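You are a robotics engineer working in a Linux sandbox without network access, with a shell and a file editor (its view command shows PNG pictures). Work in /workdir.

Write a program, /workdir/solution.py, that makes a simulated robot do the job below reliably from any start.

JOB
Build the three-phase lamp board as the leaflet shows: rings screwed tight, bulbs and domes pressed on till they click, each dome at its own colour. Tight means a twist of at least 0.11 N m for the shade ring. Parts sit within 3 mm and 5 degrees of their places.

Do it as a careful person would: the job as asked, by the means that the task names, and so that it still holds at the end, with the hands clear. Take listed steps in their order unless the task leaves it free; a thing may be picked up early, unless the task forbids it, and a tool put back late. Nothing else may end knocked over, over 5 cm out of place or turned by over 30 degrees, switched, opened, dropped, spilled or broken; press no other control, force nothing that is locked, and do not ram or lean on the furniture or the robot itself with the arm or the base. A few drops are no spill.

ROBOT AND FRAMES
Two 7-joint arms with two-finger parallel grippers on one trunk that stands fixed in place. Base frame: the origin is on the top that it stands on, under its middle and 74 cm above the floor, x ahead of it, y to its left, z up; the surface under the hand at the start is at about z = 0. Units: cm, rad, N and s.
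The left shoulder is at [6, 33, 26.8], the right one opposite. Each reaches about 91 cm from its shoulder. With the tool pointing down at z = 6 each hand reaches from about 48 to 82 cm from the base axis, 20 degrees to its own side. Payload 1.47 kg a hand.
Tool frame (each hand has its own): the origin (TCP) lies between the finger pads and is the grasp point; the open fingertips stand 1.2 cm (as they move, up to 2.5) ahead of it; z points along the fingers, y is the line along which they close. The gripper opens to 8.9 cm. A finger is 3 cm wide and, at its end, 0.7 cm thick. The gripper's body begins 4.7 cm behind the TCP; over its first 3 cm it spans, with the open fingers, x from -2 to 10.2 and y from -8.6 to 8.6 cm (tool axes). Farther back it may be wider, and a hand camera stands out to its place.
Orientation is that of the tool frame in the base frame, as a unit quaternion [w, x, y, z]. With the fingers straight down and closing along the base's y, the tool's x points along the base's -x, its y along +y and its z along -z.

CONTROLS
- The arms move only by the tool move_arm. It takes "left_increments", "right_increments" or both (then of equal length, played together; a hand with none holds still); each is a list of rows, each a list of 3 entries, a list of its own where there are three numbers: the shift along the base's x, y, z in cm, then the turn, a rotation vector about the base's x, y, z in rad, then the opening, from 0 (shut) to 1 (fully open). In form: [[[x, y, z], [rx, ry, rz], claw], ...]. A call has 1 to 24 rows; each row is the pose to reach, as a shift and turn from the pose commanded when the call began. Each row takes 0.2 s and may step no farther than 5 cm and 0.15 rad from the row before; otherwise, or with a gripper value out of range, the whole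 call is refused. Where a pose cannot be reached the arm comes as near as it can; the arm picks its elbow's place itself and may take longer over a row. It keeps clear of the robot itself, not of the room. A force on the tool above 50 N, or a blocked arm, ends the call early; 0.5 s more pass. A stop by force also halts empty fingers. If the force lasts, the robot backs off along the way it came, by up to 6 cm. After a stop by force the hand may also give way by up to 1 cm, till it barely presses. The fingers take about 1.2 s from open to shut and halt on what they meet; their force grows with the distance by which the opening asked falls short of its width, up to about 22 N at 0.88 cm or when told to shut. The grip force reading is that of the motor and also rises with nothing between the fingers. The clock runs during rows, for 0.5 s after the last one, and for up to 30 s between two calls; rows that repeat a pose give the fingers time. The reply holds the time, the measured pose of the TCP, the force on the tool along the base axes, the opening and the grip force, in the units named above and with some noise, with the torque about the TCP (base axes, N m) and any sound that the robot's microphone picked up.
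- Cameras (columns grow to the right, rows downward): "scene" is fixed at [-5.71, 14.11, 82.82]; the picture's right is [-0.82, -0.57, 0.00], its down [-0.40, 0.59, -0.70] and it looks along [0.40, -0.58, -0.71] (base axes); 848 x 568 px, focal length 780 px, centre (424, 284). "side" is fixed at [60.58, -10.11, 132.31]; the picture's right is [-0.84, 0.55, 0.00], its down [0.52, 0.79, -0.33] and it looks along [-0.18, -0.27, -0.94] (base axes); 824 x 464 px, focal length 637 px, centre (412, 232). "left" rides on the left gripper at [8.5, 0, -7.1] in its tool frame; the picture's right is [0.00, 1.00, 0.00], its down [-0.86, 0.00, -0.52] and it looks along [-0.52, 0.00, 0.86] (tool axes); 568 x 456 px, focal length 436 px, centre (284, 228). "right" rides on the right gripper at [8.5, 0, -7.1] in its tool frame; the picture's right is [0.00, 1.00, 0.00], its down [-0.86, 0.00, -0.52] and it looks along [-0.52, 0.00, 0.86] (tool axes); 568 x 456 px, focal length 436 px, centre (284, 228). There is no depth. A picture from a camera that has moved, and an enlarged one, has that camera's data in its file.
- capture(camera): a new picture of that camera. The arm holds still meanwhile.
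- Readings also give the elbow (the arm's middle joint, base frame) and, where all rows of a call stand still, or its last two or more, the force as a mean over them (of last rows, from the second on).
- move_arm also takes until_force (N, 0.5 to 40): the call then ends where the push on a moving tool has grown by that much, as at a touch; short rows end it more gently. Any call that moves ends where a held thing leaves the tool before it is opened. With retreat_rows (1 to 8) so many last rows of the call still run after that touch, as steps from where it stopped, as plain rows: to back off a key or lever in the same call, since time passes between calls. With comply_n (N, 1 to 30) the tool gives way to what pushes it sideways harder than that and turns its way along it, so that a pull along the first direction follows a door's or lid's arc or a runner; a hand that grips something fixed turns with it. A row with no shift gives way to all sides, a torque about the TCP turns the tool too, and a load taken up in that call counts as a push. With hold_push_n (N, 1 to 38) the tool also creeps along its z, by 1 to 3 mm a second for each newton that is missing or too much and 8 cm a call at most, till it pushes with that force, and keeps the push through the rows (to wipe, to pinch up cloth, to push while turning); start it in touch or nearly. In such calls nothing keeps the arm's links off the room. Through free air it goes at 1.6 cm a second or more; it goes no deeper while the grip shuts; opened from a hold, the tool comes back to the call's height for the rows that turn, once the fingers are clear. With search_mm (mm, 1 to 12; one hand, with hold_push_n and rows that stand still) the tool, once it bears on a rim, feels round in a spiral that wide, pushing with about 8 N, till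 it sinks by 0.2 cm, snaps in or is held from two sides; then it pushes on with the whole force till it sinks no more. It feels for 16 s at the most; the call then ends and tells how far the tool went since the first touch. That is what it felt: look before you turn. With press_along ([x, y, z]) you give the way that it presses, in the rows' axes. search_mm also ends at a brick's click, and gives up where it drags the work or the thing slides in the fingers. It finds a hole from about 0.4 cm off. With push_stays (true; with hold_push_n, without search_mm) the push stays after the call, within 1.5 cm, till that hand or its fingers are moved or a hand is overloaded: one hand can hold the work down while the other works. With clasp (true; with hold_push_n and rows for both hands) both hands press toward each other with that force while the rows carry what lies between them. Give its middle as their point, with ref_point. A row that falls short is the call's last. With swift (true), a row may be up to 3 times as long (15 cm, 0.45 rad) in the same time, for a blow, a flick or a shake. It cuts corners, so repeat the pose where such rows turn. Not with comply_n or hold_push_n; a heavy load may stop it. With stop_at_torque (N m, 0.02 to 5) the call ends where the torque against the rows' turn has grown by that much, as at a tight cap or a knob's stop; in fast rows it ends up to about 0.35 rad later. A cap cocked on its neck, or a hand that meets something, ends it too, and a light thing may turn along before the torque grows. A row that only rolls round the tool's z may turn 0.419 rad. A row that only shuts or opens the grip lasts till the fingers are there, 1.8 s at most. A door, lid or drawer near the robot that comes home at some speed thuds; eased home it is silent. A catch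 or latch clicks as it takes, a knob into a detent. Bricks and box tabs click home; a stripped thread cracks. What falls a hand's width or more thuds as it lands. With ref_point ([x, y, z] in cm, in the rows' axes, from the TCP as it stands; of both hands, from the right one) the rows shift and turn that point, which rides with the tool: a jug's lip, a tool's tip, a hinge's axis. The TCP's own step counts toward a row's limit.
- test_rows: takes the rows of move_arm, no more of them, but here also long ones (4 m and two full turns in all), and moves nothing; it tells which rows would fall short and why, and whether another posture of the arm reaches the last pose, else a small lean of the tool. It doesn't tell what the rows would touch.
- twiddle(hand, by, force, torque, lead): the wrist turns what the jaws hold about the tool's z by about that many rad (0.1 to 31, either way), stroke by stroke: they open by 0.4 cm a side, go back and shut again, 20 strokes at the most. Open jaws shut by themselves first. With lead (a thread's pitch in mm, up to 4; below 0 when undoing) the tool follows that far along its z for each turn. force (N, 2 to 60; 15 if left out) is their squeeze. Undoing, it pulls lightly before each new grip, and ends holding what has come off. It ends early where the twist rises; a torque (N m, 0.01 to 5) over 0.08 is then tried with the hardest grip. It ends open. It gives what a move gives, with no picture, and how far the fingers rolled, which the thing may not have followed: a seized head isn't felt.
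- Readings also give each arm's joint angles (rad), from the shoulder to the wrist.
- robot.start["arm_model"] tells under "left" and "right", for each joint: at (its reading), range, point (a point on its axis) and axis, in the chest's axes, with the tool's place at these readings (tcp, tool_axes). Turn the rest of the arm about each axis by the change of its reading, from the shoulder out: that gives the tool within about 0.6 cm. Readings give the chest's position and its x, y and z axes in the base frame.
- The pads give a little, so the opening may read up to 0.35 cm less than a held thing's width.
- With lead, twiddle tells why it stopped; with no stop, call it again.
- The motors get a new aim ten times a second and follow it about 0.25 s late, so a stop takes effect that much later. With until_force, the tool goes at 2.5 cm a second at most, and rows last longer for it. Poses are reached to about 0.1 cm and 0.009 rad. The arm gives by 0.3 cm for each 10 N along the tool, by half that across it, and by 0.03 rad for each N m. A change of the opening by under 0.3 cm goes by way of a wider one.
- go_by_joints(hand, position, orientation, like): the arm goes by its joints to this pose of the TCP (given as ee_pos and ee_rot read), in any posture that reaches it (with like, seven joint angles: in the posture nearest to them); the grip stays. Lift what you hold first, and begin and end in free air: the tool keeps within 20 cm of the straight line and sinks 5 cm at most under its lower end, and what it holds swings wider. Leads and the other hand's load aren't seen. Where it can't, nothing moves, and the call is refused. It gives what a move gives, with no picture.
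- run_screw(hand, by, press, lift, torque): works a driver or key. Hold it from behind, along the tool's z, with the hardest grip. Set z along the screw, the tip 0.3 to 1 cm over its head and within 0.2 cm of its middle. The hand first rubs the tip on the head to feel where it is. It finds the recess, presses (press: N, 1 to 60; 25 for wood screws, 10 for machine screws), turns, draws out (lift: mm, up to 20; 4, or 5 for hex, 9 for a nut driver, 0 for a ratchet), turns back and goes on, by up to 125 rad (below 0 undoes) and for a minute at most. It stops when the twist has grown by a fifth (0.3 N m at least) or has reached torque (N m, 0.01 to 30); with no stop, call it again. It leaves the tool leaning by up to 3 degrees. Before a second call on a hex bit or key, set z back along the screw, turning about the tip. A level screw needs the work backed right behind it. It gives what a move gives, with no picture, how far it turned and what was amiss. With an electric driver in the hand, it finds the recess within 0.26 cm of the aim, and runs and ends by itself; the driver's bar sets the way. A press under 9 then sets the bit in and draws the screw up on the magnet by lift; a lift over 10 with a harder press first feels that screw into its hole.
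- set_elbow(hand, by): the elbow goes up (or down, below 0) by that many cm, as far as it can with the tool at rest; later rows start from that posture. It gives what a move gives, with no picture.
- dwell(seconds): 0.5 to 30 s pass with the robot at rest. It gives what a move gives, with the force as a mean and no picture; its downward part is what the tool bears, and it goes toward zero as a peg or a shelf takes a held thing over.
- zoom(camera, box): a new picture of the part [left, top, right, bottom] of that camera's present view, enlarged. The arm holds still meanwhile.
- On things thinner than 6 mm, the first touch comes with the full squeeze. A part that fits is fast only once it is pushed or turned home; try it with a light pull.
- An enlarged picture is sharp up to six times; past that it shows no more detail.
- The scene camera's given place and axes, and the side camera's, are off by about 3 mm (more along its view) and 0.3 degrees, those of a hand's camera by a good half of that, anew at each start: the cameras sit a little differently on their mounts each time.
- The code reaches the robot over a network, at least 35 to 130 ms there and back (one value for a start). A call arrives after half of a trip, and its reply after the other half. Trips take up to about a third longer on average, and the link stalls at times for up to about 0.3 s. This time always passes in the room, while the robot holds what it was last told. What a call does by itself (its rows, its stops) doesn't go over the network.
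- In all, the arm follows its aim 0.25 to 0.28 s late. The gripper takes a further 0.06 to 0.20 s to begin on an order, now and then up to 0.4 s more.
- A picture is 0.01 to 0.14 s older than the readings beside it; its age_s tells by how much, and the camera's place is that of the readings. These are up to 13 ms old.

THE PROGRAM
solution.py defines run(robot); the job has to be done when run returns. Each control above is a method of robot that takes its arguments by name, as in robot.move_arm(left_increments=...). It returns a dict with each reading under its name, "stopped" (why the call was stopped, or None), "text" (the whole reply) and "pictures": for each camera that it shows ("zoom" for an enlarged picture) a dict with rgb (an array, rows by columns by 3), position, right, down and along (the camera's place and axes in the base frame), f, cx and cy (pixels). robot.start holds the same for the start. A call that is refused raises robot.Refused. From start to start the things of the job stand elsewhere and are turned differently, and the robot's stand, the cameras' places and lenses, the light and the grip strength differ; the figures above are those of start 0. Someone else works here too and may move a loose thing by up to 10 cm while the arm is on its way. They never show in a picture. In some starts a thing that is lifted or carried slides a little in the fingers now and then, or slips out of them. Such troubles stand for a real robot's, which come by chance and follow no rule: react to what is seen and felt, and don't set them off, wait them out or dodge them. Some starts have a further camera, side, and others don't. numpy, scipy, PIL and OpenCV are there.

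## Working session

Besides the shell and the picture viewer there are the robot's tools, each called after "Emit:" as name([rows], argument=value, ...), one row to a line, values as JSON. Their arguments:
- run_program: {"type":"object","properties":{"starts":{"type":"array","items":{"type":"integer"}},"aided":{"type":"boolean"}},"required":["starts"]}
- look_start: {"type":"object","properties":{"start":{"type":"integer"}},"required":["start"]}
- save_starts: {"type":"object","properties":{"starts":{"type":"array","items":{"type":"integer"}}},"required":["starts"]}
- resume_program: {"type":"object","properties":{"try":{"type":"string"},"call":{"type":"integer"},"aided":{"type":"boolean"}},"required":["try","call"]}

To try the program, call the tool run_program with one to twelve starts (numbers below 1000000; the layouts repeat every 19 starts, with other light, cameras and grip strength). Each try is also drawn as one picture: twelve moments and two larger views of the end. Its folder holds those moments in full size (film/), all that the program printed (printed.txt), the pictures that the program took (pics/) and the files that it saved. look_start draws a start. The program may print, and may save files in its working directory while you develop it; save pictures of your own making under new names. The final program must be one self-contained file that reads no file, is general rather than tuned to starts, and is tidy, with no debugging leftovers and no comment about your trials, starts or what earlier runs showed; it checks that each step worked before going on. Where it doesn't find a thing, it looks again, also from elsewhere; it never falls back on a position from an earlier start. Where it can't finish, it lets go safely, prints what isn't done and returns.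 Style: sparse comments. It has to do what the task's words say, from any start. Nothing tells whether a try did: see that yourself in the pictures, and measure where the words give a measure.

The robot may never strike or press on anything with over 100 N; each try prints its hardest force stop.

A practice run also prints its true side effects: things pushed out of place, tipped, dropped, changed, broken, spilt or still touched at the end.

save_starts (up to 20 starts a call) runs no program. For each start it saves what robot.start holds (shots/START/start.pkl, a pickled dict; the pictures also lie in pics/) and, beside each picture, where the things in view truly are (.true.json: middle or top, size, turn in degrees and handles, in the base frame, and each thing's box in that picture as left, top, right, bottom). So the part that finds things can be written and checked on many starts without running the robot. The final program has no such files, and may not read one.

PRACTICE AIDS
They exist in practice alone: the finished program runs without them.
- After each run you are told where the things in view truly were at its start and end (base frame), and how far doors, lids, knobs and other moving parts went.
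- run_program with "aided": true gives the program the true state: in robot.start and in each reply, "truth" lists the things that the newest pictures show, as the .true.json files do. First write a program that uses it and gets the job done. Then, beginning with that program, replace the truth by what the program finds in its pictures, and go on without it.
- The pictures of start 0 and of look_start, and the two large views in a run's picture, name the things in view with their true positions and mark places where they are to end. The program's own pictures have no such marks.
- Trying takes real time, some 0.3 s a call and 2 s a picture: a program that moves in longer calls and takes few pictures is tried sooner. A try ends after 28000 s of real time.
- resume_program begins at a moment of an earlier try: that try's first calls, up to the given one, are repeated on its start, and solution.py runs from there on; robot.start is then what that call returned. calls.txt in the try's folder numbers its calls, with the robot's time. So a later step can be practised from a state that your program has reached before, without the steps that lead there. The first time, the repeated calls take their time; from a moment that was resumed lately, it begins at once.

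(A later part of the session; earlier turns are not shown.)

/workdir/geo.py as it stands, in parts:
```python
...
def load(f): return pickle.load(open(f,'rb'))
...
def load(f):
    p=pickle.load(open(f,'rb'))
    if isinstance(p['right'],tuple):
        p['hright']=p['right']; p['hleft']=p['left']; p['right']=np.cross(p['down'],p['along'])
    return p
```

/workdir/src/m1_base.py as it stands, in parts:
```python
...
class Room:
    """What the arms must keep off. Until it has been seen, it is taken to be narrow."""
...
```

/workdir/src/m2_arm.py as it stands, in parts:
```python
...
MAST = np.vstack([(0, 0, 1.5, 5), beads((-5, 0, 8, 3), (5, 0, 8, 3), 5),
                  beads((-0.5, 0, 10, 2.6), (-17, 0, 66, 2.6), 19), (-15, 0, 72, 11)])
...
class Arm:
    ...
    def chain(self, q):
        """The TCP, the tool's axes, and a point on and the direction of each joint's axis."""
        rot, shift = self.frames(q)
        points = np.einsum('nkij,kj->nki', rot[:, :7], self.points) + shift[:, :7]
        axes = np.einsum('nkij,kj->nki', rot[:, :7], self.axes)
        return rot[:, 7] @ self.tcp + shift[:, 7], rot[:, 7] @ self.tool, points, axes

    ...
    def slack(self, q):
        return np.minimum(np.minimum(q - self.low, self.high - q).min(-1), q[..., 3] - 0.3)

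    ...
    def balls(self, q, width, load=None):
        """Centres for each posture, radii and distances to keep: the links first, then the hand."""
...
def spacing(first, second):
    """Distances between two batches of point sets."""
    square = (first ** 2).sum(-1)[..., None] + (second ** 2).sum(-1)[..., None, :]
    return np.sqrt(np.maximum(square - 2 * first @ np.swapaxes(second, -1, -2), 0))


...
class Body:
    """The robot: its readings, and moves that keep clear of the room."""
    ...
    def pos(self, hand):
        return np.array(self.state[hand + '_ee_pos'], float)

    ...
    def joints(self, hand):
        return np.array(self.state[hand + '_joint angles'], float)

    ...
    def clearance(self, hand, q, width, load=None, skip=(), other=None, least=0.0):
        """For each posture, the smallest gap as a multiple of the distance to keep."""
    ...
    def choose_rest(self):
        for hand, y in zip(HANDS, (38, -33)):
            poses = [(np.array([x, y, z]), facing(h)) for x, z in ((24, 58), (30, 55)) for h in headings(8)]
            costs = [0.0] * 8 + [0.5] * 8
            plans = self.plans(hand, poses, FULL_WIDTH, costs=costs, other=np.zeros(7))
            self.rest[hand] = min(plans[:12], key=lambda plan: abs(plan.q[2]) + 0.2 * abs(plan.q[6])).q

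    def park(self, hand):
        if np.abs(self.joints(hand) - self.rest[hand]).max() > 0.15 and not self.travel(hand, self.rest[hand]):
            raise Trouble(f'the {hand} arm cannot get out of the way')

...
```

View /workdir/v/o.png

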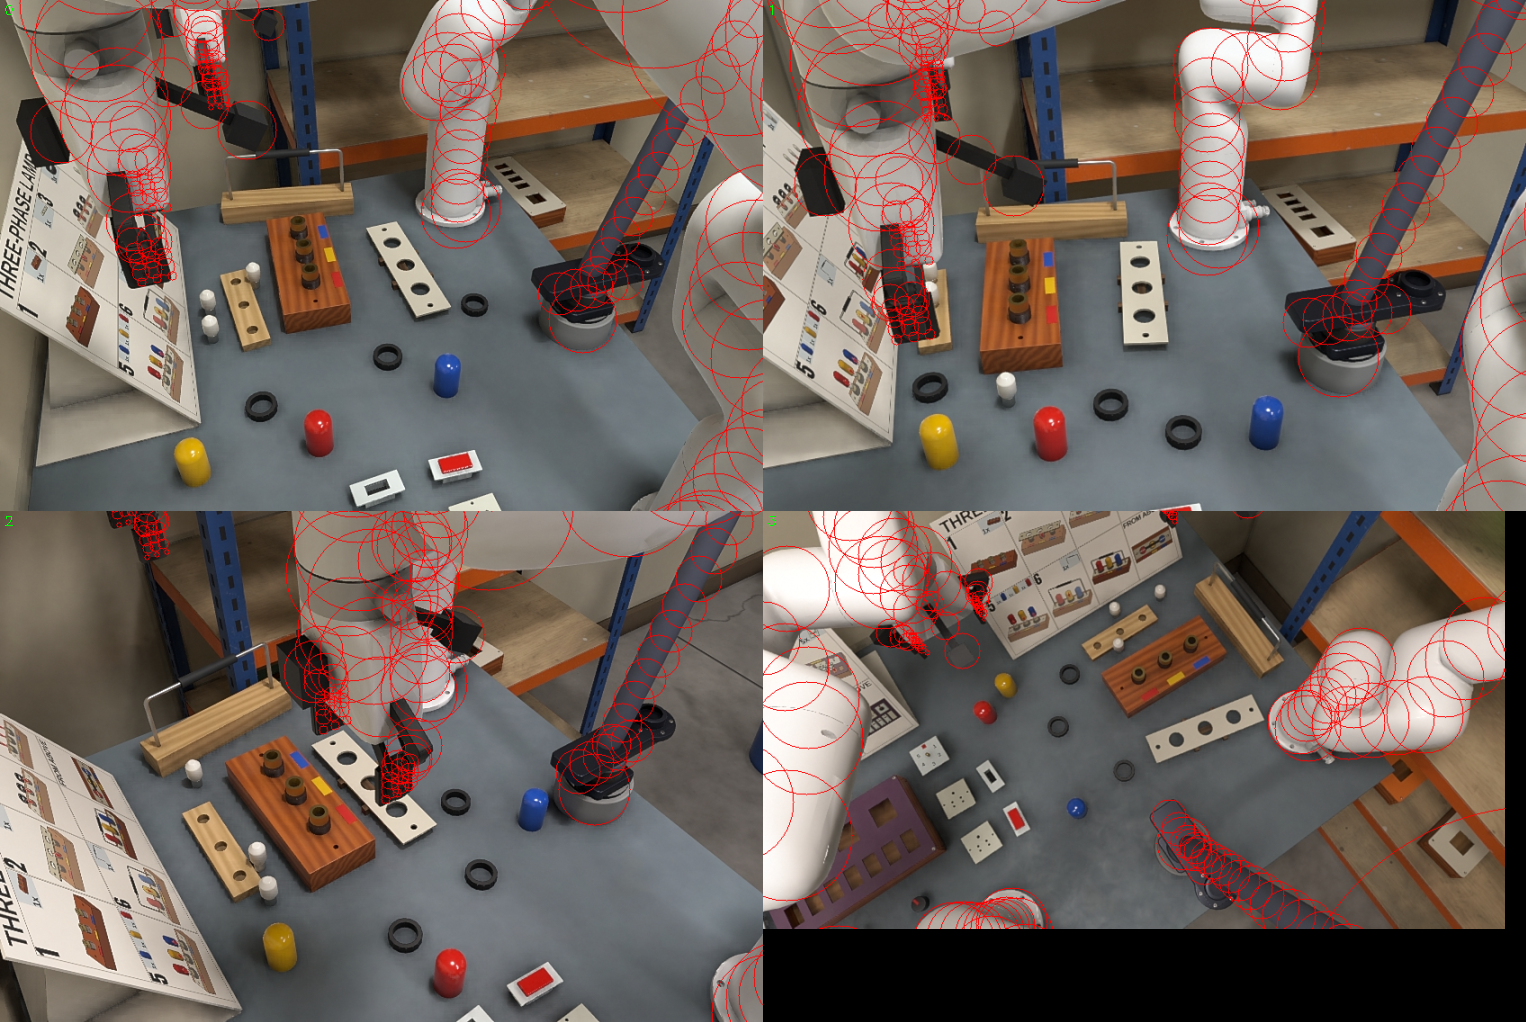

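```bash
cd /workdir && cat src/m1_base.py src/dev_truth.py src/m2_arm.py > solution.py && cat >> solution.py <<'EOF'
def run(robot):
    room=Room(); room.right_edge=-77; room.far_wall=73; room.leaflets=[(-70,30,50)]
    b=Body(robot,room); b.choose_rest(); b.park('left'); arm=b.arms['right']
    def go(q):
        q=np.array(q,float); (p,),(R,),_,_=arm.chain(q[None])
        c,r,k,l=arm.balls(q[None],8.9); d=((spacing(c,MAST[:,:3])-MAST[:,3]).min(2)-r)[0]
        own=(spacing(c[:,l>=5],c[:,l<=2])-r[l<=2]).min(2)[0]-r[l>=5]
        try:
            rep=robot.go_by_joints(hand='right',position=p.tolist(),orientation=np.roll(Rotation.from_matrix(R).as_quat(),1).tolist(),like=q.tolist()); b.state.update(rep)
            print(q,p,'mast',round(d.min(),1),l[d.argmin()],'own',round(own.min(),1),'dev',np.abs(b.joints('right')-q).max().round(2),b.joints('right'),rep['stopped'])
        except robot.Refused as e: print(q,p,'mast',round(d.min(),1),'own',round(own.min(),1),'REFUSED',e)
    go([-0.7,-0.8,0.23,2.2,0.3,1.5,1.0])
    for j2 in (-1.0,-1.1,-1.2,-1.3,-1.4,-1.46): go([-0.7,j2,0.23,2.47,0.54,1.63,-0.45])
    go([0,-1.0,0,2.4,0,1.6,0])
    for j2 in (-1.2,-1.35,-1.5): go([0,j2,0,2.47,0,1.63,0])
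    go([0,-1.0,0,2.4,0,1.6,0])
    for j1 in (-0.4,-0.7,-0.9,-1.05,-1.2): go([j1,-1.1,0,2.5,0,1.7,0])
    go([0,-0.8,0,2.3,0,1.6,0])
    for j3 in (0.5,1.0,1.5,2.0): go([-j3*0.8,-0.7,j3,2.2,0.4*min(j3,1),1.4,0])
    for j3 in (1.5,1.0,0.5,0,-0.5,-1.0,-1.5,-2.0): go([-j3*0.8,-0.7,j3,2.2,0.4*np.clip(j3,-1,1),1.4,0])
    for j3 in (-1.5,-1.0,-0.5,0): go([-j3*0.8,-0.7,j3,2.2,0.4*np.clip(j3,-1,1),1.4,0])
    for j4 in (2.5,2.65,2.8,2.9): go([0,-1.0,0,j4,0,4.14-j4,0])
EOF
```

```text
(no output)
```

Emit:
run_program(starts=[0], aided=true)

```text
start 0: the program ran to its end; ended at 52 s after 40 calls; force stops 0; side effects: none; picture: runs/019_start0/film.png
truly, at the start (base frame, cm): lamp board middle [37.3, -51.3, 3.5], turned -86.0 degrees; front plate middle [19.2, -50.3, 1.4], turned -57.0 degrees; guard bow middle [29.4, -69.1, 6.6], turned 9.0 degrees; shade ring middle [19.1, -33.3, 0.6], turned -42.0 degrees; push-in bulb middle [47.8, -39.8, 2.3], turned -165.0 degrees; red lamp dome middle [42.1, -26.4, 2.9], turned 138.0 degrees; shade ring middle [31.6, -34.4, 0.6], turned -69.0 degrees; push-in bulb middle [49.5, -48.5, 2.3], turned -37.0 degrees; yellow lamp dome middle [48.0, -20.8, 2.9], turned 88.0 degrees; shade ring middle [48.7, -34.0, 0.6], turned 85.0 degrees; push-in bulb middle [46.5, -55.0, 2.7], turned -90.0 degrees; blue lamp dome middle [30.8, -26.3, 2.9], turned -155.0 degrees; fan regulator middle [45.0, -5.7, 2.0], turned -90.0 degrees; clip-in socket middle [35.5, -5.7, 0.8], turned -93.0 degrees; fuse holder middle [35.5, -13.0, 0.9], turned -87.0 degrees; clip-in socket middle [26.0, -5.7, 0.8], turned -89.0 degrees
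truly, at the end (base frame, cm): lamp board middle [37.3, -51.3, 3.5], turned -86.0 degrees; front plate middle [19.2, -50.3, 1.4], turned -57.0 degrees; guard bow middle [29.4, -69.1, 6.6], turned 9.0 degrees; shade ring middle [19.1, -33.3, 0.6], turned -42.0 degrees; push-in bulb middle [47.8, -39.8, 2.3], turned -165.0 degrees; red lamp dome middle [42.1, -26.4, 2.9], turned 138.0 degrees; shade ring middle [31.6, -34.4, 0.6], turned -69.0 degrees; push-in bulb middle [49.5, -48.5, 2.3], turned -37.0 degrees; yellow lamp dome middle [48.0, -20.8, 2.9], turned 88.0 degrees; shade ring middle [48.7, -34.0, 0.6], turned 85.0 degrees; push-in bulb middle [46.5, -55.0, 2.7], turned -90.0 degrees; blue lamp dome middle [30.8, -26.3, 2.9], turned -155.0 degrees; plate rest middle [19.2, -50.3, 0.6], turned -57.0 degrees; neon indicator middle [26.0, -13.0, 1.1], turned -94.0 degrees; fuse holder middle [35.5, -13.0, 0.9], turned -87.0 degrees; bulb block middle [46.5, -49.5, 0.7], turned -90.0 degrees
7  1.5  2.2  0.4  1.4  0. ] [ 38.87 -20.82  16.02] mast 11.6 3 own 12.6 dev 0.01 [-1.2  -0.69  1.51  2.2   0.39  1.4   0.01] None
[-1.6 -0.7  2.   2.2  0.4  1.4  0. ] [ 33.96 -22.13   5.72] mast 16.1 3 own 13.3 dev 0.02 [-1.59 -0.72  1.99  2.2   0.42  1.41 -0.01] None
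[-1.2 -0.7  1.5  2.2  0.4  1.4  0. ] [ 38.87 -20.82  16.02] mast 11.6 3 own 12.6 dev 0.02 [-1.2  -0.68  1.5   2.2   0.39  1.4   0.01] None
[-0.8 -0.7  1.   2.2  0.4  1.4  0. ] [ 40.08 -19.45  27.35] mast 11.0 3 own 14.3 dev 0.03 [-0.77 -0.67  0.99  2.2   0.37  1.39  0.03] None
[-0.4 -0.7  0.5  2.2  0.2  1.4  0. ] [ 38.91 -24.99  36.99] mast 14.3 4 own 17.8 dev 0.01 [-0.4  -0.71  0.5   2.2   0.21  1.4  -0.01] None
[ 0.  -0.7  0.   2.2  0.   1.4  0. ] [ 38.07 -32.98  40.6 ] mast 18.0 2 own 18.1 dev 0.0 [ 0.  -0.7 -0.   2.2 -0.   1.4  0. ] None
[ 0.4 -0.7 -0.5  2.2 -0.2  1.4  0. ] [ 38.92 -40.96  36.99] mast 18.5 2 own 18.0 dev 0.01 [ 0.39 -0.7  -0.5   2.2  -0.2   1.4  -0.  ] None
[ 0.8 -0.7 -1.   2.2 -0.4  1.4  0. ] [ 40.09 -46.5   27.35] mast 19.7 2 own 18.0 dev 0.04 [ 0.76 -0.66 -0.98  2.2  -0.36  1.38 -0.04] None
[ 1.2 -0.7 -1.5  2.2 -0.4  1.4  0. ] [ 38.88 -45.13  16.03] mast 21.8 0 own 17.9 dev 0.03 [ 1.19 -0.67 -1.5   2.21 -0.37  1.38 -0.02] None
[ 1.6 -0.7 -2.   2.2 -0.4  1.4  0. ] [ 33.97 -43.83   5.73] mast 21.8 0 own 18.0 dev 0.07 [ 1.58 -0.66 -1.93  2.21 -0.42  1.39  0.04] None
[ 1.2 -0.7 -1.5  2.2 -0.4  1.4  0. ] [ 38.88 -45.13  16.03] mast 21.8 0 own 17.9 dev 0.03 [ 1.2  -0.67 -1.51  2.2  -0.37  1.39 -0.03] None
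[ 0.8 -0.7 -1.   2.2 -0.4  1.4  0. ] [ 40.09 -46.5   27.35] mast 19.7 2 own 18.0 dev 0.04 [ 0.76 -0.66 -0.98  2.2  -0.36  1.38 -0.04] None
[ 0.4 -0.7 -0.5  2.2 -0.2  1.4  0. ] [ 38.92 -40.96  36.99] mast 18.5 2 own 18.0 dev 0.0 [ 0.4 -0.7 -0.5  2.2 -0.2  1.4 -0. ] None
[ 0.  -0.7  0.   2.2  0.   1.4  0. ] [ 38.07 -32.98  40.6 ] mast 18.0 2 own 18.1 dev 0.0 [ 0.   -0.7   0.    2.2  -0.01  1.4   0.  ] None
[ 0.   -1.    0.    2.5   0.    1.64  0.  ] [ 25.47 -32.98  32.53] mast 17.4 2 own 13.6 dev 0.01 [ 0.   -1.01  0.    2.5  -0.    1.64  0.  ] None
[ 0.   -1.    0.    2.65  0.    1.49  0.  ] [ 26.6  -32.98  27.4 ] mast 17.4 2 own 12.2 dev 0.0 [ 0.   -1.   -0.    2.65 -0.    1.49  0.  ] None
[ 0.   -1.    0.    2.8   0.    1.34  0.  ] [ 26.96 -32.98  22.15] mast 17.4 2 own 10.3 dev 0.0 [ 0.   -1.   -0.    2.8  -0.    1.34  0.  ] None
[ 0.   -1.    0.    2.9   0.    1.24  0.  ] [ 26.76 -32.98  18.64] mast 17.4 2 own 9.3 dev 0.0 [ 0.   -1.   -0.    2.9  -0.    1.24  0.  ] None
```

```bash
cd /workdir && head -22 runs/019_start0/printed.txt
```

```text
[-0.7  -0.8   0.23  2.2   0.3   1.5   1.  ] [ 35.38 -39.24  41.6 ] mast 12.7 3 own 18.0 dev 0.02 [-0.68 -0.79  0.22  2.2   0.29  1.5   1.02] None
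[-0.7  -1.    0.23  2.47  0.54  1.63 -0.45] [ 30.67 -31.47  34.51] mast 8.9 3 own 14.5 dev 0.04 [-0.74 -1.01  0.25  2.47  0.56  1.65 -0.48] None
[-0.7  -1.1   0.23  2.47  0.54  1.63 -0.45] [ 30.01 -30.91  36.25] mast 7.4 3 own 14.5 dev 0.02 [-0.68 -1.09  0.22  2.47  0.53  1.62 -0.43] None
[-0.7  -1.2   0.23  2.47  0.54  1.63 -0.45] [ 29.22 -30.25  37.9 ] mast 6.5 3 own 14.5 dev 0.02 [-0.72 -1.21  0.23  2.47  0.55  1.64 -0.47] None
[-0.7  -1.3   0.23  2.47  0.54  1.63 -0.45] [ 28.31 -29.49  39.44] mast 6.0 3 own 14.5 dev 0.01 [-0.71 -1.3   0.23  2.47  0.55  1.63 -0.46] None
[-0.7  -1.4   0.23  2.47  0.54  1.63 -0.45] [ 27.29 -28.63  40.86] mast 5.7 3 own 14.5 dev 0.05 [-0.65 -1.39  0.22  2.48  0.51  1.61 -0.41] None
[-0.7  -1.46  0.23  2.47  0.54  1.63 -0.45] [ 26.63 -28.07  41.64] mast 5.8 3 own 14.5 dev 0.06 [-0.64 -1.45  0.23  2.47  0.51  1.6  -0.41] None
[ 0.  -1.   0.   2.4  0.   1.6  0. ] [ 27.65 -32.98  37.15] mast 17.4 2 own 15.9 dev 0.0 [ 0.  -1.   0.   2.4  0.   1.6 -0. ] None
[ 0.   -1.2   0.    2.47  0.    1.63  0.  ] [ 24.32 -32.98  37.71] mast 17.3 2 own 14.6 dev 0.0 [-0.   -1.2   0.    2.47  0.    1.63 -0.01] None
[ 0.   -1.35  0.    2.47  0.    1.63  0.  ] [ 22.49 -32.98  40.33] mast 17.1 2 own 14.6 dev 0.0 [-0.   -1.35  0.    2.47  0.    1.63 -0.01] None
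[ 0.   -1.5   0.    2.47  0.    1.63  0.  ] [ 20.28 -32.98  42.63] mast 17.1 2 own 14.6 dev 0.0 [-0.   -1.5  -0.    2.47  0.    1.63 -0.  ] None
[ 0.  -1.   0.   2.4  0.   1.6  0. ] [ 27.65 -32.98  37.15] mast 17.4 2 own 15.9 dev 0.0 [-0.  -1.   0.   2.4  0.   1.6 -0. ] None
[-0.4 -1.1  0.   2.5  0.   1.7  0. ] [ 21.99 -39.73  33.89] mast 14.6 3 own 12.0 dev 0.0 [-0.4 -1.1  0.   2.5  0.   1.7 -0. ] None
[-0.7 -1.1  0.   2.5  0.   1.7  0. ] [ 19.29 -44.14  33.89] mast 8.5 3 own 12.0 dev 0.02 [-0.68 -1.1  -0.01  2.5  -0.01  1.7   0.02] None
[-0.9 -1.1  0.   2.5  0.   1.7  0. ] [ 16.81 -46.55  33.89] mast 6.1 3 own 12.0 dev 0.03 [-0.87 -1.1  -0.01  2.5  -0.01  1.7   0.02] None
[-1.05 -1.1   0.    2.5   0.    1.7   0.  ] [ 14.67 -48.01  33.89] mast 5.9 3 own 12.0 dev 0.02 [-1.03 -1.1  -0.01  2.5  -0.01  1.7   0.01] None
[-1.2 -1.1  0.   2.5  0.   1.7  0. ] [ 12.32 -49.13  33.89] mast 5.9 3 own 12.0 dev 0.04 [-1.16 -1.1  -0.02  2.5  -0.01  1.7   0.03] None
[ 0.  -0.8  0.   2.3  0.   1.6  0. ] [ 30.91 -32.98  36.79] mast 17.8 2 own 17.0 dev 0.0 [-0.  -0.8  0.   2.3  0.   1.6 -0. ] None
[-0.4 -0.7  0.5  2.2  0.2  1.4  0. ] [ 38.91 -24.99  36.99] mast 14.3 4 own 17.8 dev 0.01 [-0.41 -0.69  0.51  2.19  0.2   1.41  0.  ] None
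[-0.8 -0.7  1.   2.2  0.4  1.4  0. ] [ 40.08 -19.45  27.35] mast 11.0 3 own 14.3 dev 0.03 [-0.78 -0.67  0.99  2.2   0.37  1.39  0.02] None
[-1.2 -0.7  1.5  2.2  0.4  1.4  0. ] [ 38.87 -20.82  16.02] mast 11.6 3 own 12.6 dev 0.01 [-1.2  -0.69  1.51  2.2   0.39  1.4   0.01] None
[-1.6 -0.7  2.   2.2  0.4  1.4  0. ] [ 33.96 -22.13   5.72] mast 16.1 3 own 13.3 dev 0.02 [-1.59 -0.72  1.99  2.2   0.42  1.41 -0.01] None
```

```bash
cd /workdir && python3 - <<'EOF'
import pickle
s=pickle.load(open('shots/3/start.pkl','rb'))
open('/tmp/model.txt','w').write('MODEL='+repr({k:s[k] for k in ('arm_model','chest position','chest axes')})+'\n')
EOF
cat src/m1_base.py src/dev_truth.py src/m2_arm.py /tmp/model.txt > solution.py && cat >> solution.py <<'EOF'
def run(robot):
    robot.start['arm_model']=MODEL['arm_model']
    room=Room(); b=Body(robot,room); arm=b.arms['right']
    print(b.joints('right'),b.joints('left'),b.state['left_elbow'],b.pos('left'))
    def go(q):
        q=np.array(q,float); (p,),(R,),_,_=arm.chain(q[None])
        try:
            rep=robot.go_by_joints(hand='right',position=p.tolist(),orientation=np.roll(Rotation.from_matrix(R).as_quat(),1).tolist(),like=q.tolist()); b.state.update(rep)
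            print(q,p,'dev',np.abs(b.joints('right')-q).max().round(2),b.joints('right'),rep['stopped'],rep['time'],rep['text'][:200])
        except robot.Refused as e: print(q,p,'REFUSED',e)
    q0=b.joints('right')
    q1=np.array([-0.7,-1.46,0.23,2.47,0.54,1.63,-0.45])
    for s in (0.3,0.6,0.8,1): go(q0+s*(q1-q0))
    go(q0); go(q1)
EOF
```

```text
(no output)
```

Emit:
resume_program(try="018_start3", call=4, aided=true)

```text
start 3: the program ran to its end; ended at 19 s after 6 calls; force stops 0; side effects: none; picture: runs/020_start3/film.png
truly, at the start (base frame, cm): lamp board middle [35.1, -22.0, 3.5], turned -94.0 degrees; front plate middle [19.7, -18.5, 1.4], turned -87.0 degrees; guard bow middle [34.2, -40.5, 6.6], turned -10.0 degrees; shade ring middle [12.5, -7.6, 0.6], turned -9.0 degrees; push-in bulb middle [50.7, -12.7, 2.3], turned -117.0 degrees; red lamp dome middle [40.2, 8.6, 2.9], turned 128.0 degrees; shade ring middle [28.1, -1.8, 0.6], turned 53.0 degrees; push-in bulb middle [50.5, -18.1, 2.3], turned -95.0 degrees; yellow lamp dome middle [55.0, 8.1, 2.9], turned -153.0 degrees; shade ring middle [46.1, 1.2, 0.6], turned -117.0 degrees; push-in bulb middle [43.2, -22.2, 2.3], turned 180.0 degrees; blue lamp dome middle [22.3, 5.1, 2.9], turned -99.0 degrees; guard stand middle [34.2, -40.5, 1.8], turned -10.0 degrees; lamp board leaflet middle [63.4, -19.5, 13.3], turned -90.0 degrees; bulb block middle [45.6, -17.3, 0.7], turned -85.0 degrees; fan regulator middle [45.0, 24.3, 2.0], turned -90.0 degrees
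truly, at the end (base frame, cm): lamp board middle [35.1, -22.0, 3.5], turned -94.0 degrees; front plate middle [19.7, -18.5, 1.4], turned -87.0 degrees; guard bow middle [34.2, -40.5, 6.6], turned -10.0 degrees; shade ring middle [12.5, -7.6, 0.6], turned -9.0 degrees; push-in bulb middle [50.7, -12.7, 2.3], turned -117.0 degrees; red lamp dome middle [40.2, 8.6, 2.9], turned 128.0 degrees; shade ring middle [28.1, -1.8, 0.6], turned 53.0 degrees; push-in bulb middle [50.5, -18.1, 2.3], turned -95.0 degrees; yellow lamp dome middle [55.0, 8.1, 2.9], turned -153.0 degrees; shade ring middle [46.1, 1.2, 0.6], turned -117.0 degrees; push-in bulb middle [43.2, -22.2, 2.3], turned 180.0 degrees; blue lamp dome middle [22.3, 5.1, 2.9], turned -99.0 degrees; guard stand middle [34.2, -40.5, 1.8], turned -10.0 degrees; plate rest middle [19.7, -18.5, 0.6], turned -87.0 degrees
[-0.81 -0.95  0.49  2.34  0.41  1.45  1.19] [-0.27 -0.53  0.    1.4   0.    2.27 -0.27] [-3.98, 30.11, 54.62] [24.03 37.98 57.93]
[-0.78 -1.1   0.41  2.38  0.45  1.5   0.69] [ 33.37 -32.37  38.26] dev 0.04 [-0.74 -1.09  0.4   2.38  0.43  1.49  0.72] None 9.8 time: 9.8
left_ee_pos: [24.02, 37.98, 57.93]
left_ee_rot: [0.0, 1.0, 0.001, -0.001]
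left_wrist_force: [0.2, 0.2, 1.3]
left_moment: [0.0, 0.0, -0.03]
left_gripper_width: 8.89
left_grip_force: 0.1
left_
[-0.74 -1.25  0.33  2.42  0.49  1.56  0.2 ] [ 30.51 -30.67  39.98] dev 0.05 [-0.7  -1.24  0.33  2.42  0.46  1.54  0.24] None 11.2 time: 11.2
left_ee_pos: [24.02, 37.98, 57.93]
left_ee_rot: [0.0, 1.0, 0.001, -0.001]
left_wrist_force: [0.5, 0.3, -0.7]
left_moment: [0.02, -0.01, 0.0]
left_gripper_width: 8.89
left_grip_force: 0.0
le
[-0.72 -1.36  0.28  2.44  0.51  1.59 -0.12] [ 28.56 -29.4   40.9 ] dev 0.05 [-0.67 -1.35  0.28  2.45  0.49  1.57 -0.09] None 12.3 time: 12.3
left_ee_pos: [24.03, 37.98, 57.93]
left_ee_rot: [0.0, 1.0, 0.001, -0.001]
left_wrist_force: [-0.1, -0.6, 0.1]
left_moment: [-0.03, 0.0, 0.02]
left_gripper_width: 8.89
left_grip_force: 0.0
l
[-0.7  -1.46  0.23  2.47  0.54  1.63 -0.45] [ 26.58 -28.06  41.62] dev 0.06 [-0.64 -1.46  0.23  2.48  0.51  1.6  -0.41] None 13.5 time: 13.5
left_ee_pos: [24.02, 37.98, 57.93]
left_ee_rot: [0.0, 1.0, 0.001, -0.001]
left_wrist_force: [0.3, 0.0, -0.3]
left_moment: [0.01, 0.01, 0.01]
left_gripper_width: 8.89
left_grip_force: 0.0
le
[-0.81 -0.95  0.49  2.34  0.41  1.45  1.19] [ 36.13 -33.78  36.14] dev 0.03 [-0.78 -0.93  0.48  2.34  0.39  1.44  1.21] None 16.1 time: 16.1
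left_ee_pos: [24.02, 37.98, 57.93]
left_ee_rot: [0.0, 1.0, 0.001, -0.001]
left_wrist_force: [0.0, 0.6, 0.3]
left_moment: [0.0, 0.04, -0.01]
left_gripper_width: 8.89
left_grip_force: 0.1
lef
[-0.7  -1.46  0.23  2.47  0.54  1.63 -0.45] [ 26.58 -28.06  41.62] dev 0.82 [ 0.12 -1.32  0.1   2.51  0.01  1.41  0.2 ] stopped (right hand): the arm was blocked (forearm on something outside); the commanded pose is now the measured one 19.0 time: 19.0
left_ee_pos: [24.02, 37.98, 57.93]
left_ee_rot: [0.0, 1.0, 0.001, -0.001]
left_wrist_force: [0.5, 0.6, -0.1]
left_moment: [0.03, -0.02, 0.03]
left_gripper_width: 8.89
left_grip_force: 0.1
l
```

```bash
cd /workdir && cat src/m1_base.py src/dev_truth.py src/m2_arm.py > solution.py && cat >> solution.py <<'EOF'
def run(robot):
    room=Room(); room.right_edge=-77; room.far_wall=73; room.leaflets=[(-70,30,50)]
    b=Body(robot,room); b.choose_rest(); b.park('left'); arm=b.arms['right']
    def go(q,say=True):
        q=np.array(q,float); (p,),(R,),_,_=arm.chain(q[None]); was=b.joints('right'); t=b.state['time']
        try:
            rep=robot.go_by_joints(hand='right',position=p.tolist(),orientation=np.roll(Rotation.from_matrix(R).as_quat(),1).tolist(),like=q.tolist()); b.state.update(rep)
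            dev=np.abs(b.joints('right')-q).max().round(2)
            if say or dev>0.15: print(was,'->',q,'dev',dev,b.joints('right') if dev>0.15 else '',rep['stopped'],round(rep['time']-t,1))
        except robot.Refused as e: print(q,p,'REFUSED',e)
    def slow(q):
        q=np.array(q,float); a=b.joints('right'); n=int(np.abs(q-a).max()/0.4)+1
        for k in range(n): go(a+(q-a)*(k+1)/n,False)
    q0=[-0.81,-0.95,0.49,2.34,0.41,1.45,1.19]
    for a,c in [(q0,[-0.7,-1.46,0.23,2.47,0.54,1.63,1.19]),(q0,[-0.7,-1.46,0.23,2.47,0.54,1.63,0.3]),(q0,[-0.7,-1.46,0.23,2.47,0.54,1.63,-0.45]),(q0,[-0.7,-1.46,0.23,2.47,0.54,1.63,2.8]),
                (q0,q0[:6]+[-0.45]),(q0,q0[:6]+[-2.5]),(q0,[-0.7,-1.1,0.23,2.47,0.54,1.63,-0.45]),
                ([0,-0.95,0.49,2.34,0.41,1.45,1.19],[0.1,-1.46,0.23,2.47,0.54,1.63,-0.45]),
                ([0.81,-0.95,-0.49,2.34,-0.41,1.45,-1.19],[0.7,-1.46,-0.23,2.47,-0.54,1.63,0.45])]:
        slow(a); go(c)
    rng=np.random.default_rng(1)
    for k in range(40):
        for _ in range(1000):
            a=b.joints('right'); q=a+rng.uniform(-1,1,7)*[.6,.5,.6,.4,.5,.5,2.5]
            (p,),(R,),_,_=arm.chain(q[None])
            if arm.slack(q)>0.1 and R[2,2]<-0.85 and p[2]>25 and abs(q[2])<1.3 and abs(q[4])<1.3 and b.clearance('right',np.linspace(a,q,12),8.9,least=3).min()>1: break
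        go(q)
EOF
```

```text
(no output)
```

Emit:
run_program(starts=[0])

```text
start 0: the program ran to its end; ended at 173 s after 97 calls; force stops 0; side effects: none; picture: runs/021_start0/film.png
truly, at the start (base frame, cm): lamp board middle [37.3, -51.3, 3.5], turned -86.0 degrees; front plate middle [19.2, -50.3, 1.4], turned -57.0 degrees; guard bow middle [29.4, -69.1, 6.6], turned 9.0 degrees; shade ring middle [19.1, -33.3, 0.6], turned -42.0 degrees; push-in bulb middle [47.8, -39.8, 2.3], turned -165.0 degrees; red lamp dome middle [42.1, -26.4, 2.9], turned 138.0 degrees; shade ring middle [31.6, -34.4, 0.6], turned -69.0 degrees; push-in bulb middle [49.5, -48.5, 2.3], turned -37.0 degrees; yellow lamp dome middle [48.0, -20.8, 2.9], turned 88.0 degrees; shade ring middle [48.7, -34.0, 0.6], turned 85.0 degrees; push-in bulb middle [46.5, -55.0, 2.7], turned -90.0 degrees; blue lamp dome middle [30.8, -26.3, 2.9], turned -155.0 degrees; fan regulator middle [45.0, -5.7, 2.0], turned -90.0 degrees; clip-in socket middle [35.5, -5.7, 0.8], turned -93.0 degrees; fuse holder middle [35.5, -13.0, 0.9], turned -87.0 degrees; clip-in socket middle [26.0, -5.7, 0.8], turned -89.0 degrees
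truly, at the end (base frame, cm): lamp board middle [37.3, -51.3, 3.5], turned -86.0 degrees; front plate middle [19.2, -50.3, 1.4], turned -57.0 degrees; guard bow middle [29.4, -69.1, 6.6], turned 9.0 degrees; shade ring middle [19.1, -33.3, 0.6], turned -42.0 degrees; push-in bulb middle [47.8, -39.8, 2.3], turned -165.0 degrees; red lamp dome middle [42.1, -26.4, 2.9], turned 138.0 degrees; shade ring middle [31.6, -34.4, 0.6], turned -69.0 degrees; push-in bulb middle [49.5, -48.5, 2.3], turned -37.0 degrees; yellow lamp dome middle [48.0, -20.8, 2.9], turned 88.0 degrees; shade ring middle [48.7, -34.0, 0.6], turned 85.0 degrees; push-in bulb middle [46.5, -55.0, 2.7], turned -90.0 degrees; blue lamp dome middle [30.8, -26.3, 2.9], turned -155.0 degrees
34  1.46 -2.65] -> [-0.16 -0.73 -0.42  2.35 -0.69  1.16 -1.91] dev 0.0  None 1.6
[-0.16 -0.73 -0.41  2.35 -0.69  1.16 -1.9 ] -> [-0.11 -0.57 -0.88  2.05 -0.22  1.48 -0.27] dev 0.01  None 2.6
[-0.12 -0.56 -0.87  2.05 -0.21  1.48 -0.27] -> [ 0.25 -0.92 -0.91  2.32 -0.25  1.58 -2.28] dev 0.0  None 3.1
[ 0.26 -0.92 -0.91  2.32 -0.26  1.58 -2.28] -> [-0.21 -0.86 -0.39  1.94  0.11  2.04 -2.07] dev 0.01  None 1.4
[-0.22 -0.85 -0.38  1.94  0.11  2.04 -2.08] -> [-0.75 -0.73 -0.23  2.34  0.21  1.94 -0.07] dev 0.02  None 3.0
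[-0.74 -0.74 -0.24  2.34  0.21  1.94 -0.06] -> [-1.32 -0.93  0.07  2.07  0.07  2.29 -0.84] dev 0.07  None 1.6
[-1.25 -0.93  0.04  2.07  0.07  2.28 -0.78] -> [-1.27 -0.47  0.34  2.04  0.13  2.1   1.63] dev 0.03  None 3.5
[-1.24 -0.46  0.33  2.04  0.13  2.1   1.65] -> [-1.62 -0.73  0.57  1.8   0.19  2.4   2.42] dev 0.02  None 1.7
[-1.6  -0.72  0.56  1.8   0.19  2.4   2.44] -> [-1.7  -1.02  0.33  1.77  0.49  2.56  0.14] dev 0.07  None 3.2
[-1.62 -1.    0.33  1.77  0.48  2.52  0.2 ] -> [-1.57 -1.12  0.63  1.48  0.36  2.46  2.47] dev 0.01  None 3.3
[-1.57 -1.13  0.63  1.48  0.35  2.46  2.46] -> [-1.35 -0.92  1.23  1.26  0.46  2.07  0.77] dev 0.02  None 2.7
[-1.34 -0.9   1.24  1.26  0.44  2.06  0.78] -> [-1.   -0.8   0.9   1.5   0.41  2.44  1.61] dev 0.02  None 1.7
[-0.98 -0.79  0.89  1.5   0.4   2.44  1.62] -> [-0.97 -0.35  0.54  1.21  0.31  2.45  1.01] dev 0.05  None 1.5
[-0.92 -0.34  0.51  1.21  0.3   2.45  1.03] -> [-0.94 -0.16  0.86  0.85  0.18  2.57 -1.37] dev 0.14  None 3.4
[-0.8  -0.14  0.78  0.86  0.16  2.56 -1.33] -> [-0.26 -0.    0.76  0.82 -0.19  2.13 -0.43] dev 0.01  None 1.8
[-0.26 -0.    0.76  0.82 -0.19  2.12 -0.43] -> [ 0.24  0.29  0.18  0.45 -0.18  2.2   0.11] dev 0.07  None 1.4
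[ 0.22  0.29  0.26  0.44 -0.21  2.2   0.12] -> [ 0.11  0.54  0.29  0.82  0.14  1.85 -1.87] dev 0.03  None 3.0
[ 0.09  0.55  0.32  0.82  0.13  1.85 -1.86] -> [-0.15  0.38  0.25  0.66 -0.05  1.81 -2.6 ] dev 0.02  None 2.4
[-0.16  0.39  0.27  0.65 -0.07  1.81 -2.59] -> [-0.29  0.19 -0.29  1.01  0.19  1.69 -0.72] dev 0.06  None 3.6
[-0.34  0.19 -0.22  1.    0.17  1.69 -0.71] -> [-0.03  0.16  0.32  1.32  0.12  1.62 -2.45] dev 0.05  None 2.9
[ 0.02  0.16  0.27  1.31  0.13  1.62 -2.46] -> [-0.46  0.02 -0.07  0.97  0.36  2.08 -1.52] dev 0.06  None 1.8
[-0.4   0.01 -0.13  0.98  0.37  2.08 -1.52] -> [ 0.09  0.38  0.04  0.99  0.22  2.07 -2.41] dev 0.05  None 2.6
[ 0.06  0.38  0.09  1.    0.21  2.06 -2.4 ] -> [-0.28  0.17  0.15  0.91  0.37  1.79 -2.56] dev 0.14  None 1.3
```

```bash
cd /workdir && cat runs/021_start0/printed.txt
```

```text
[-0.78 -0.94  0.48  2.34  0.39  1.44  1.21] -> [-0.7  -1.46  0.23  2.47  0.54  1.63  1.19] dev 0.85 [ 0.15 -1.32  0.1   2.52 -0.    1.41  1.84] None 1.8
[-0.78 -0.94  0.48  2.34  0.39  1.44  1.21] -> [-0.7  -1.46  0.23  2.47  0.54  1.63  0.3 ] dev 0.98 [ 0.28 -1.31  0.06  2.51 -0.1   1.41  1.05] None 2.0
[-0.78 -0.93  0.48  2.34  0.39  1.44  1.21] -> [-0.7  -1.46  0.23  2.47  0.54  1.63 -0.45] dev 0.9 [ 0.2  -1.31  0.08  2.51 -0.04  1.41  0.24] None 1.9
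[-0.78 -0.94  0.48  2.34  0.39  1.44  1.21] -> [-0.7  -1.46  0.23  2.47  0.54  1.63  2.8 ] dev 3.0 [ 0.85 -0.76 -0.07  2.14  2.71 -1.36  0.91] None 3.9
[-0.78 -0.94  0.48  2.34  0.39  1.44  1.21] -> [-0.81 -0.95  0.49  2.34  0.41  1.45 -0.45] dev 0.03  None 2.6
[-0.84 -0.96  0.5   2.33  0.42  1.46  1.18] -> [-0.81 -0.95  0.49  2.34  0.41  1.45 -2.5 ] dev 0.09  None 4.8
[-0.78 -0.93  0.48  2.34  0.39  1.44  1.21] -> [-0.7  -1.1   0.23  2.47  0.54  1.63 -0.45] dev 0.05  None 2.6
[ 0.01 -0.95  0.49  2.34  0.41  1.45  1.2 ] -> [ 0.1  -1.46  0.23  2.47  0.54  1.63 -0.45] dev 1.63 [ 1.73 -1.31 -0.09  2.48 -0.5   1.59  0.78] None 2.7
[ 0.78 -0.94 -0.48  2.34 -0.39  1.44 -1.21] -> [ 0.7  -1.46 -0.23  2.47 -0.54  1.63  0.45] dev 0.9 [-0.2  -1.32 -0.08  2.52  0.04  1.41 -0.23] None 1.9
[-0.2  -1.32 -0.08  2.52  0.04  1.41 -0.23] -> [-0.6  -0.85 -0.06  2.21  0.16  1.68  0.33] dev 0.01  None 1.4
[-0.09 -1.31 -0.03  2.18 -0.28  1.82  2.1 ] [ 16.42 -41.94  49.12] REFUSED it found no way there; nothing moved
[-0.59 -0.85 -0.07  2.21  0.16  1.68  0.33] -> [-0.48 -1.09  0.34  2.22  0.17  1.93 -1.43] dev 0.08  None 2.8
[-0.41 -1.06  0.32  2.22  0.15  1.92 -1.37] -> [ 0.02 -0.7   0.77  2.2  -0.08  1.43 -0.64] dev 0.02  None 1.6
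[ 0.04 -0.69  0.76  2.2  -0.1   1.43 -0.62] -> [ 0.3  -0.35  0.5   1.97  0.04  1.74  1.69] dev 0.01  None 3.4
[ 0.29 -0.35  0.5   1.97  0.05  1.73  1.68] -> [-0.12 -0.37  0.98  1.91  0.14  1.26  2.55] dev 0.0  None 1.7
[-0.13 -0.37  0.98  1.91  0.13  1.26  2.56] -> [-0.63 -0.38  0.63  1.61  0.14  1.55  1.53] dev 0.03  None 2.1
[-0.6  -0.37  0.62  1.61  0.13  1.54  1.54] -> [-1.05 -0.14  0.24  1.53 -0.14  1.88  0.99] dev 0.06  None 1.5
[-0.99 -0.13  0.19  1.53 -0.15  1.89  1.  ] -> [-0.99 -0.62  0.18  1.9  -0.36  2.13  0.71] dev 0.02  None 2.1
[-0.97 -0.61  0.17  1.9  -0.36  2.14  0.72] -> [-1.32 -0.21 -0.41  1.74  0.14  1.9   2.47] dev 0.01  None 2.9
[-1.33 -0.2  -0.4   1.74  0.14  1.9   2.47] -> [-0.8  -0.68 -0.86  1.63 -0.27  2.    1.27] dev 0.03  None 2.2
[-0.83 -0.66 -0.85  1.64 -0.25  1.99  1.25] -> [-0.94 -0.69 -0.39  1.49 -0.72  2.31 -0.94] dev 0.01  None 3.2
[-0.93 -0.69 -0.39  1.49 -0.72  2.32 -0.93] -> [-0.48 -0.78 -0.89  1.83 -0.6   1.93 -2.87] dev 0.02  None 3.0
[-0.46 -0.79 -0.9   1.82 -0.61  1.94 -2.85] -> [-0.77 -0.79 -0.87  1.81 -0.57  1.66 -1.46] dev 0.0  None 3.1
[-0.77 -0.8  -0.87  1.81 -0.57  1.66 -1.46] -> [-0.91 -0.31 -0.98  1.65 -0.26  1.62 -2.59] dev 0.03  None 2.0
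[-0.88 -0.32 -1.    1.65 -0.27  1.63 -2.59] -> [-0.99 -0.33 -1.03  1.95 -0.63  1.55 -2.41] dev 0.01  None 1.4
[-0.98 -0.34 -1.04  1.95 -0.63  1.55 -2.4 ] -> [-0.6  -0.6  -0.68  2.06 -0.33  1.46 -2.65] dev 0.01  None 1.2
[-0.59 -0.6  -0.67  2.06 -0.34  1.46 -2.65] -> [-0.16 -0.73 -0.42  2.35 -0.69  1.16 -1.91] dev 0.0  None 1.6
[-0.16 -0.73 -0.41  2.35 -0.69  1.16 -1.9 ] -> [-0.11 -0.57 -0.88  2.05 -0.22  1.48 -0.27] dev 0.01  None 2.6
[-0.12 -0.56 -0.87  2.05 -0.21  1.48 -0.27] -> [ 0.25 -0.92 -0.91  2.32 -0.25  1.58 -2.28] dev 0.0  None 3.1
[ 0.26 -0.92 -0.91  2.32 -0.26  1.58 -2.28] -> [-0.21 -0.86 -0.39  1.94  0.11  2.04 -2.07] dev 0.01  None 1.4
[-0.22 -0.85 -0.38  1.94  0.11  2.04 -2.08] -> [-0.75 -0.73 -0.23  2.34  0.21  1.94 -0.07] dev 0.02  None 3.0
[-0.74 -0.74 -0.24  2.34  0.21  1.94 -0.06] -> [-1.32 -0.93  0.07  2.07  0.07  2.29 -0.84] dev 0.07  None 1.6
[-1.25 -0.93  0.04  2.07  0.07  2.28 -0.78] -> [-1.27 -0.47  0.34  2.04  0.13  2.1   1.63] dev 0.03  None 3.5
[-1.24 -0.46  0.33  2.04  0.13  2.1   1.65] -> [-1.62 -0.73  0.57  1.8   0.19  2.4   2.42] dev 0.02  None 1.7
[-1.6  -0.72  0.56  1.8   0.19  2.4   2.44] -> [-1.7  -1.02  0.33  1.77  0.49  2.56  0.14] dev 0.07  None 3.2
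[-1.62 -1.    0.33  1.77  0.48  2.52  0.2 ] -> [-1.57 -1.12  0.63  1.48  0.36  2.46  2.47] dev 0.01  None 3.3
[-1.57 -1.13  0.63  1.48  0.35  2.46  2.46] -> [-1.35 -0.92  1.23  1.26  0.46  2.07  0.77] dev 0.02  None 2.7
[-1.34 -0.9   1.24  1.26  0.44  2.06  0.78] -> [-1.   -0.8   0.9   1.5   0.41  2.44  1.61] dev 0.02  None 1.7
[-0.98 -0.79  0.89  1.5   0.4   2.44  1.62] -> [-0.97 -0.35  0.54  1.21  0.31  2.45  1.01] dev 0.05  None 1.5
[-0.92 -0.34  0.51  1.21  0.3   2.45  1.03] -> [-0.94 -0.16  0.86  0.85  0.18  2.57 -1.37] dev 0.14  None 3.4
[-0.8  -0.14  0.78  0.86  0.16  2.56 -1.33] -> [-0.26 -0.    0.76  0.82 -0.19  2.13 -0.43] dev 0.01  None 1.8
[-0.26 -0.    0.76  0.82 -0.19  2.12 -0.43] -> [ 0.24  0.29  0.18  0.45 -0.18  2.2   0.11] dev 0.07  None 1.4
[ 0.22  0.29  0.26  0.44 -0.21  2.2   0.12] -> [ 0.11  0.54  0.29  0.82  0.14  1.85 -1.87] dev 0.03  None 3.0
[ 0.09  0.55  0.32  0.82  0.13  1.85 -1.86] -> [-0.15  0.38  0.25  0.66 -0.05  1.81 -2.6 ] dev 0.02  None 2.4
[-0.16  0.39  0.27  0.65 -0.07  1.81 -2.59] -> [-0.29  0.19 -0.29  1.01  0.19  1.69 -0.72] dev 0.06  None 3.6
[-0.34  0.19 -0.22  1.    0.17  1.69 -0.71] -> [-0.03  0.16  0.32  1.32  0.12  1.62 -2.45] dev 0.05  None 2.9
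[ 0.02  0.16  0.27  1.31  0.13  1.62 -2.46] -> [-0.46  0.02 -0.07  0.97  0.36  2.08 -1.52] dev 0.06  None 1.8
[-0.4   0.01 -0.13  0.98  0.37  2.08 -1.52] -> [ 0.09  0.38  0.04  0.99  0.22  2.07 -2.41] dev 0.05  None 2.6
[ 0.06  0.38  0.09  1.    0.21  2.06 -2.4 ] -> [-0.28  0.17  0.15  0.91  0.37  1.79 -2.56] dev 0.14  None 1.3
```

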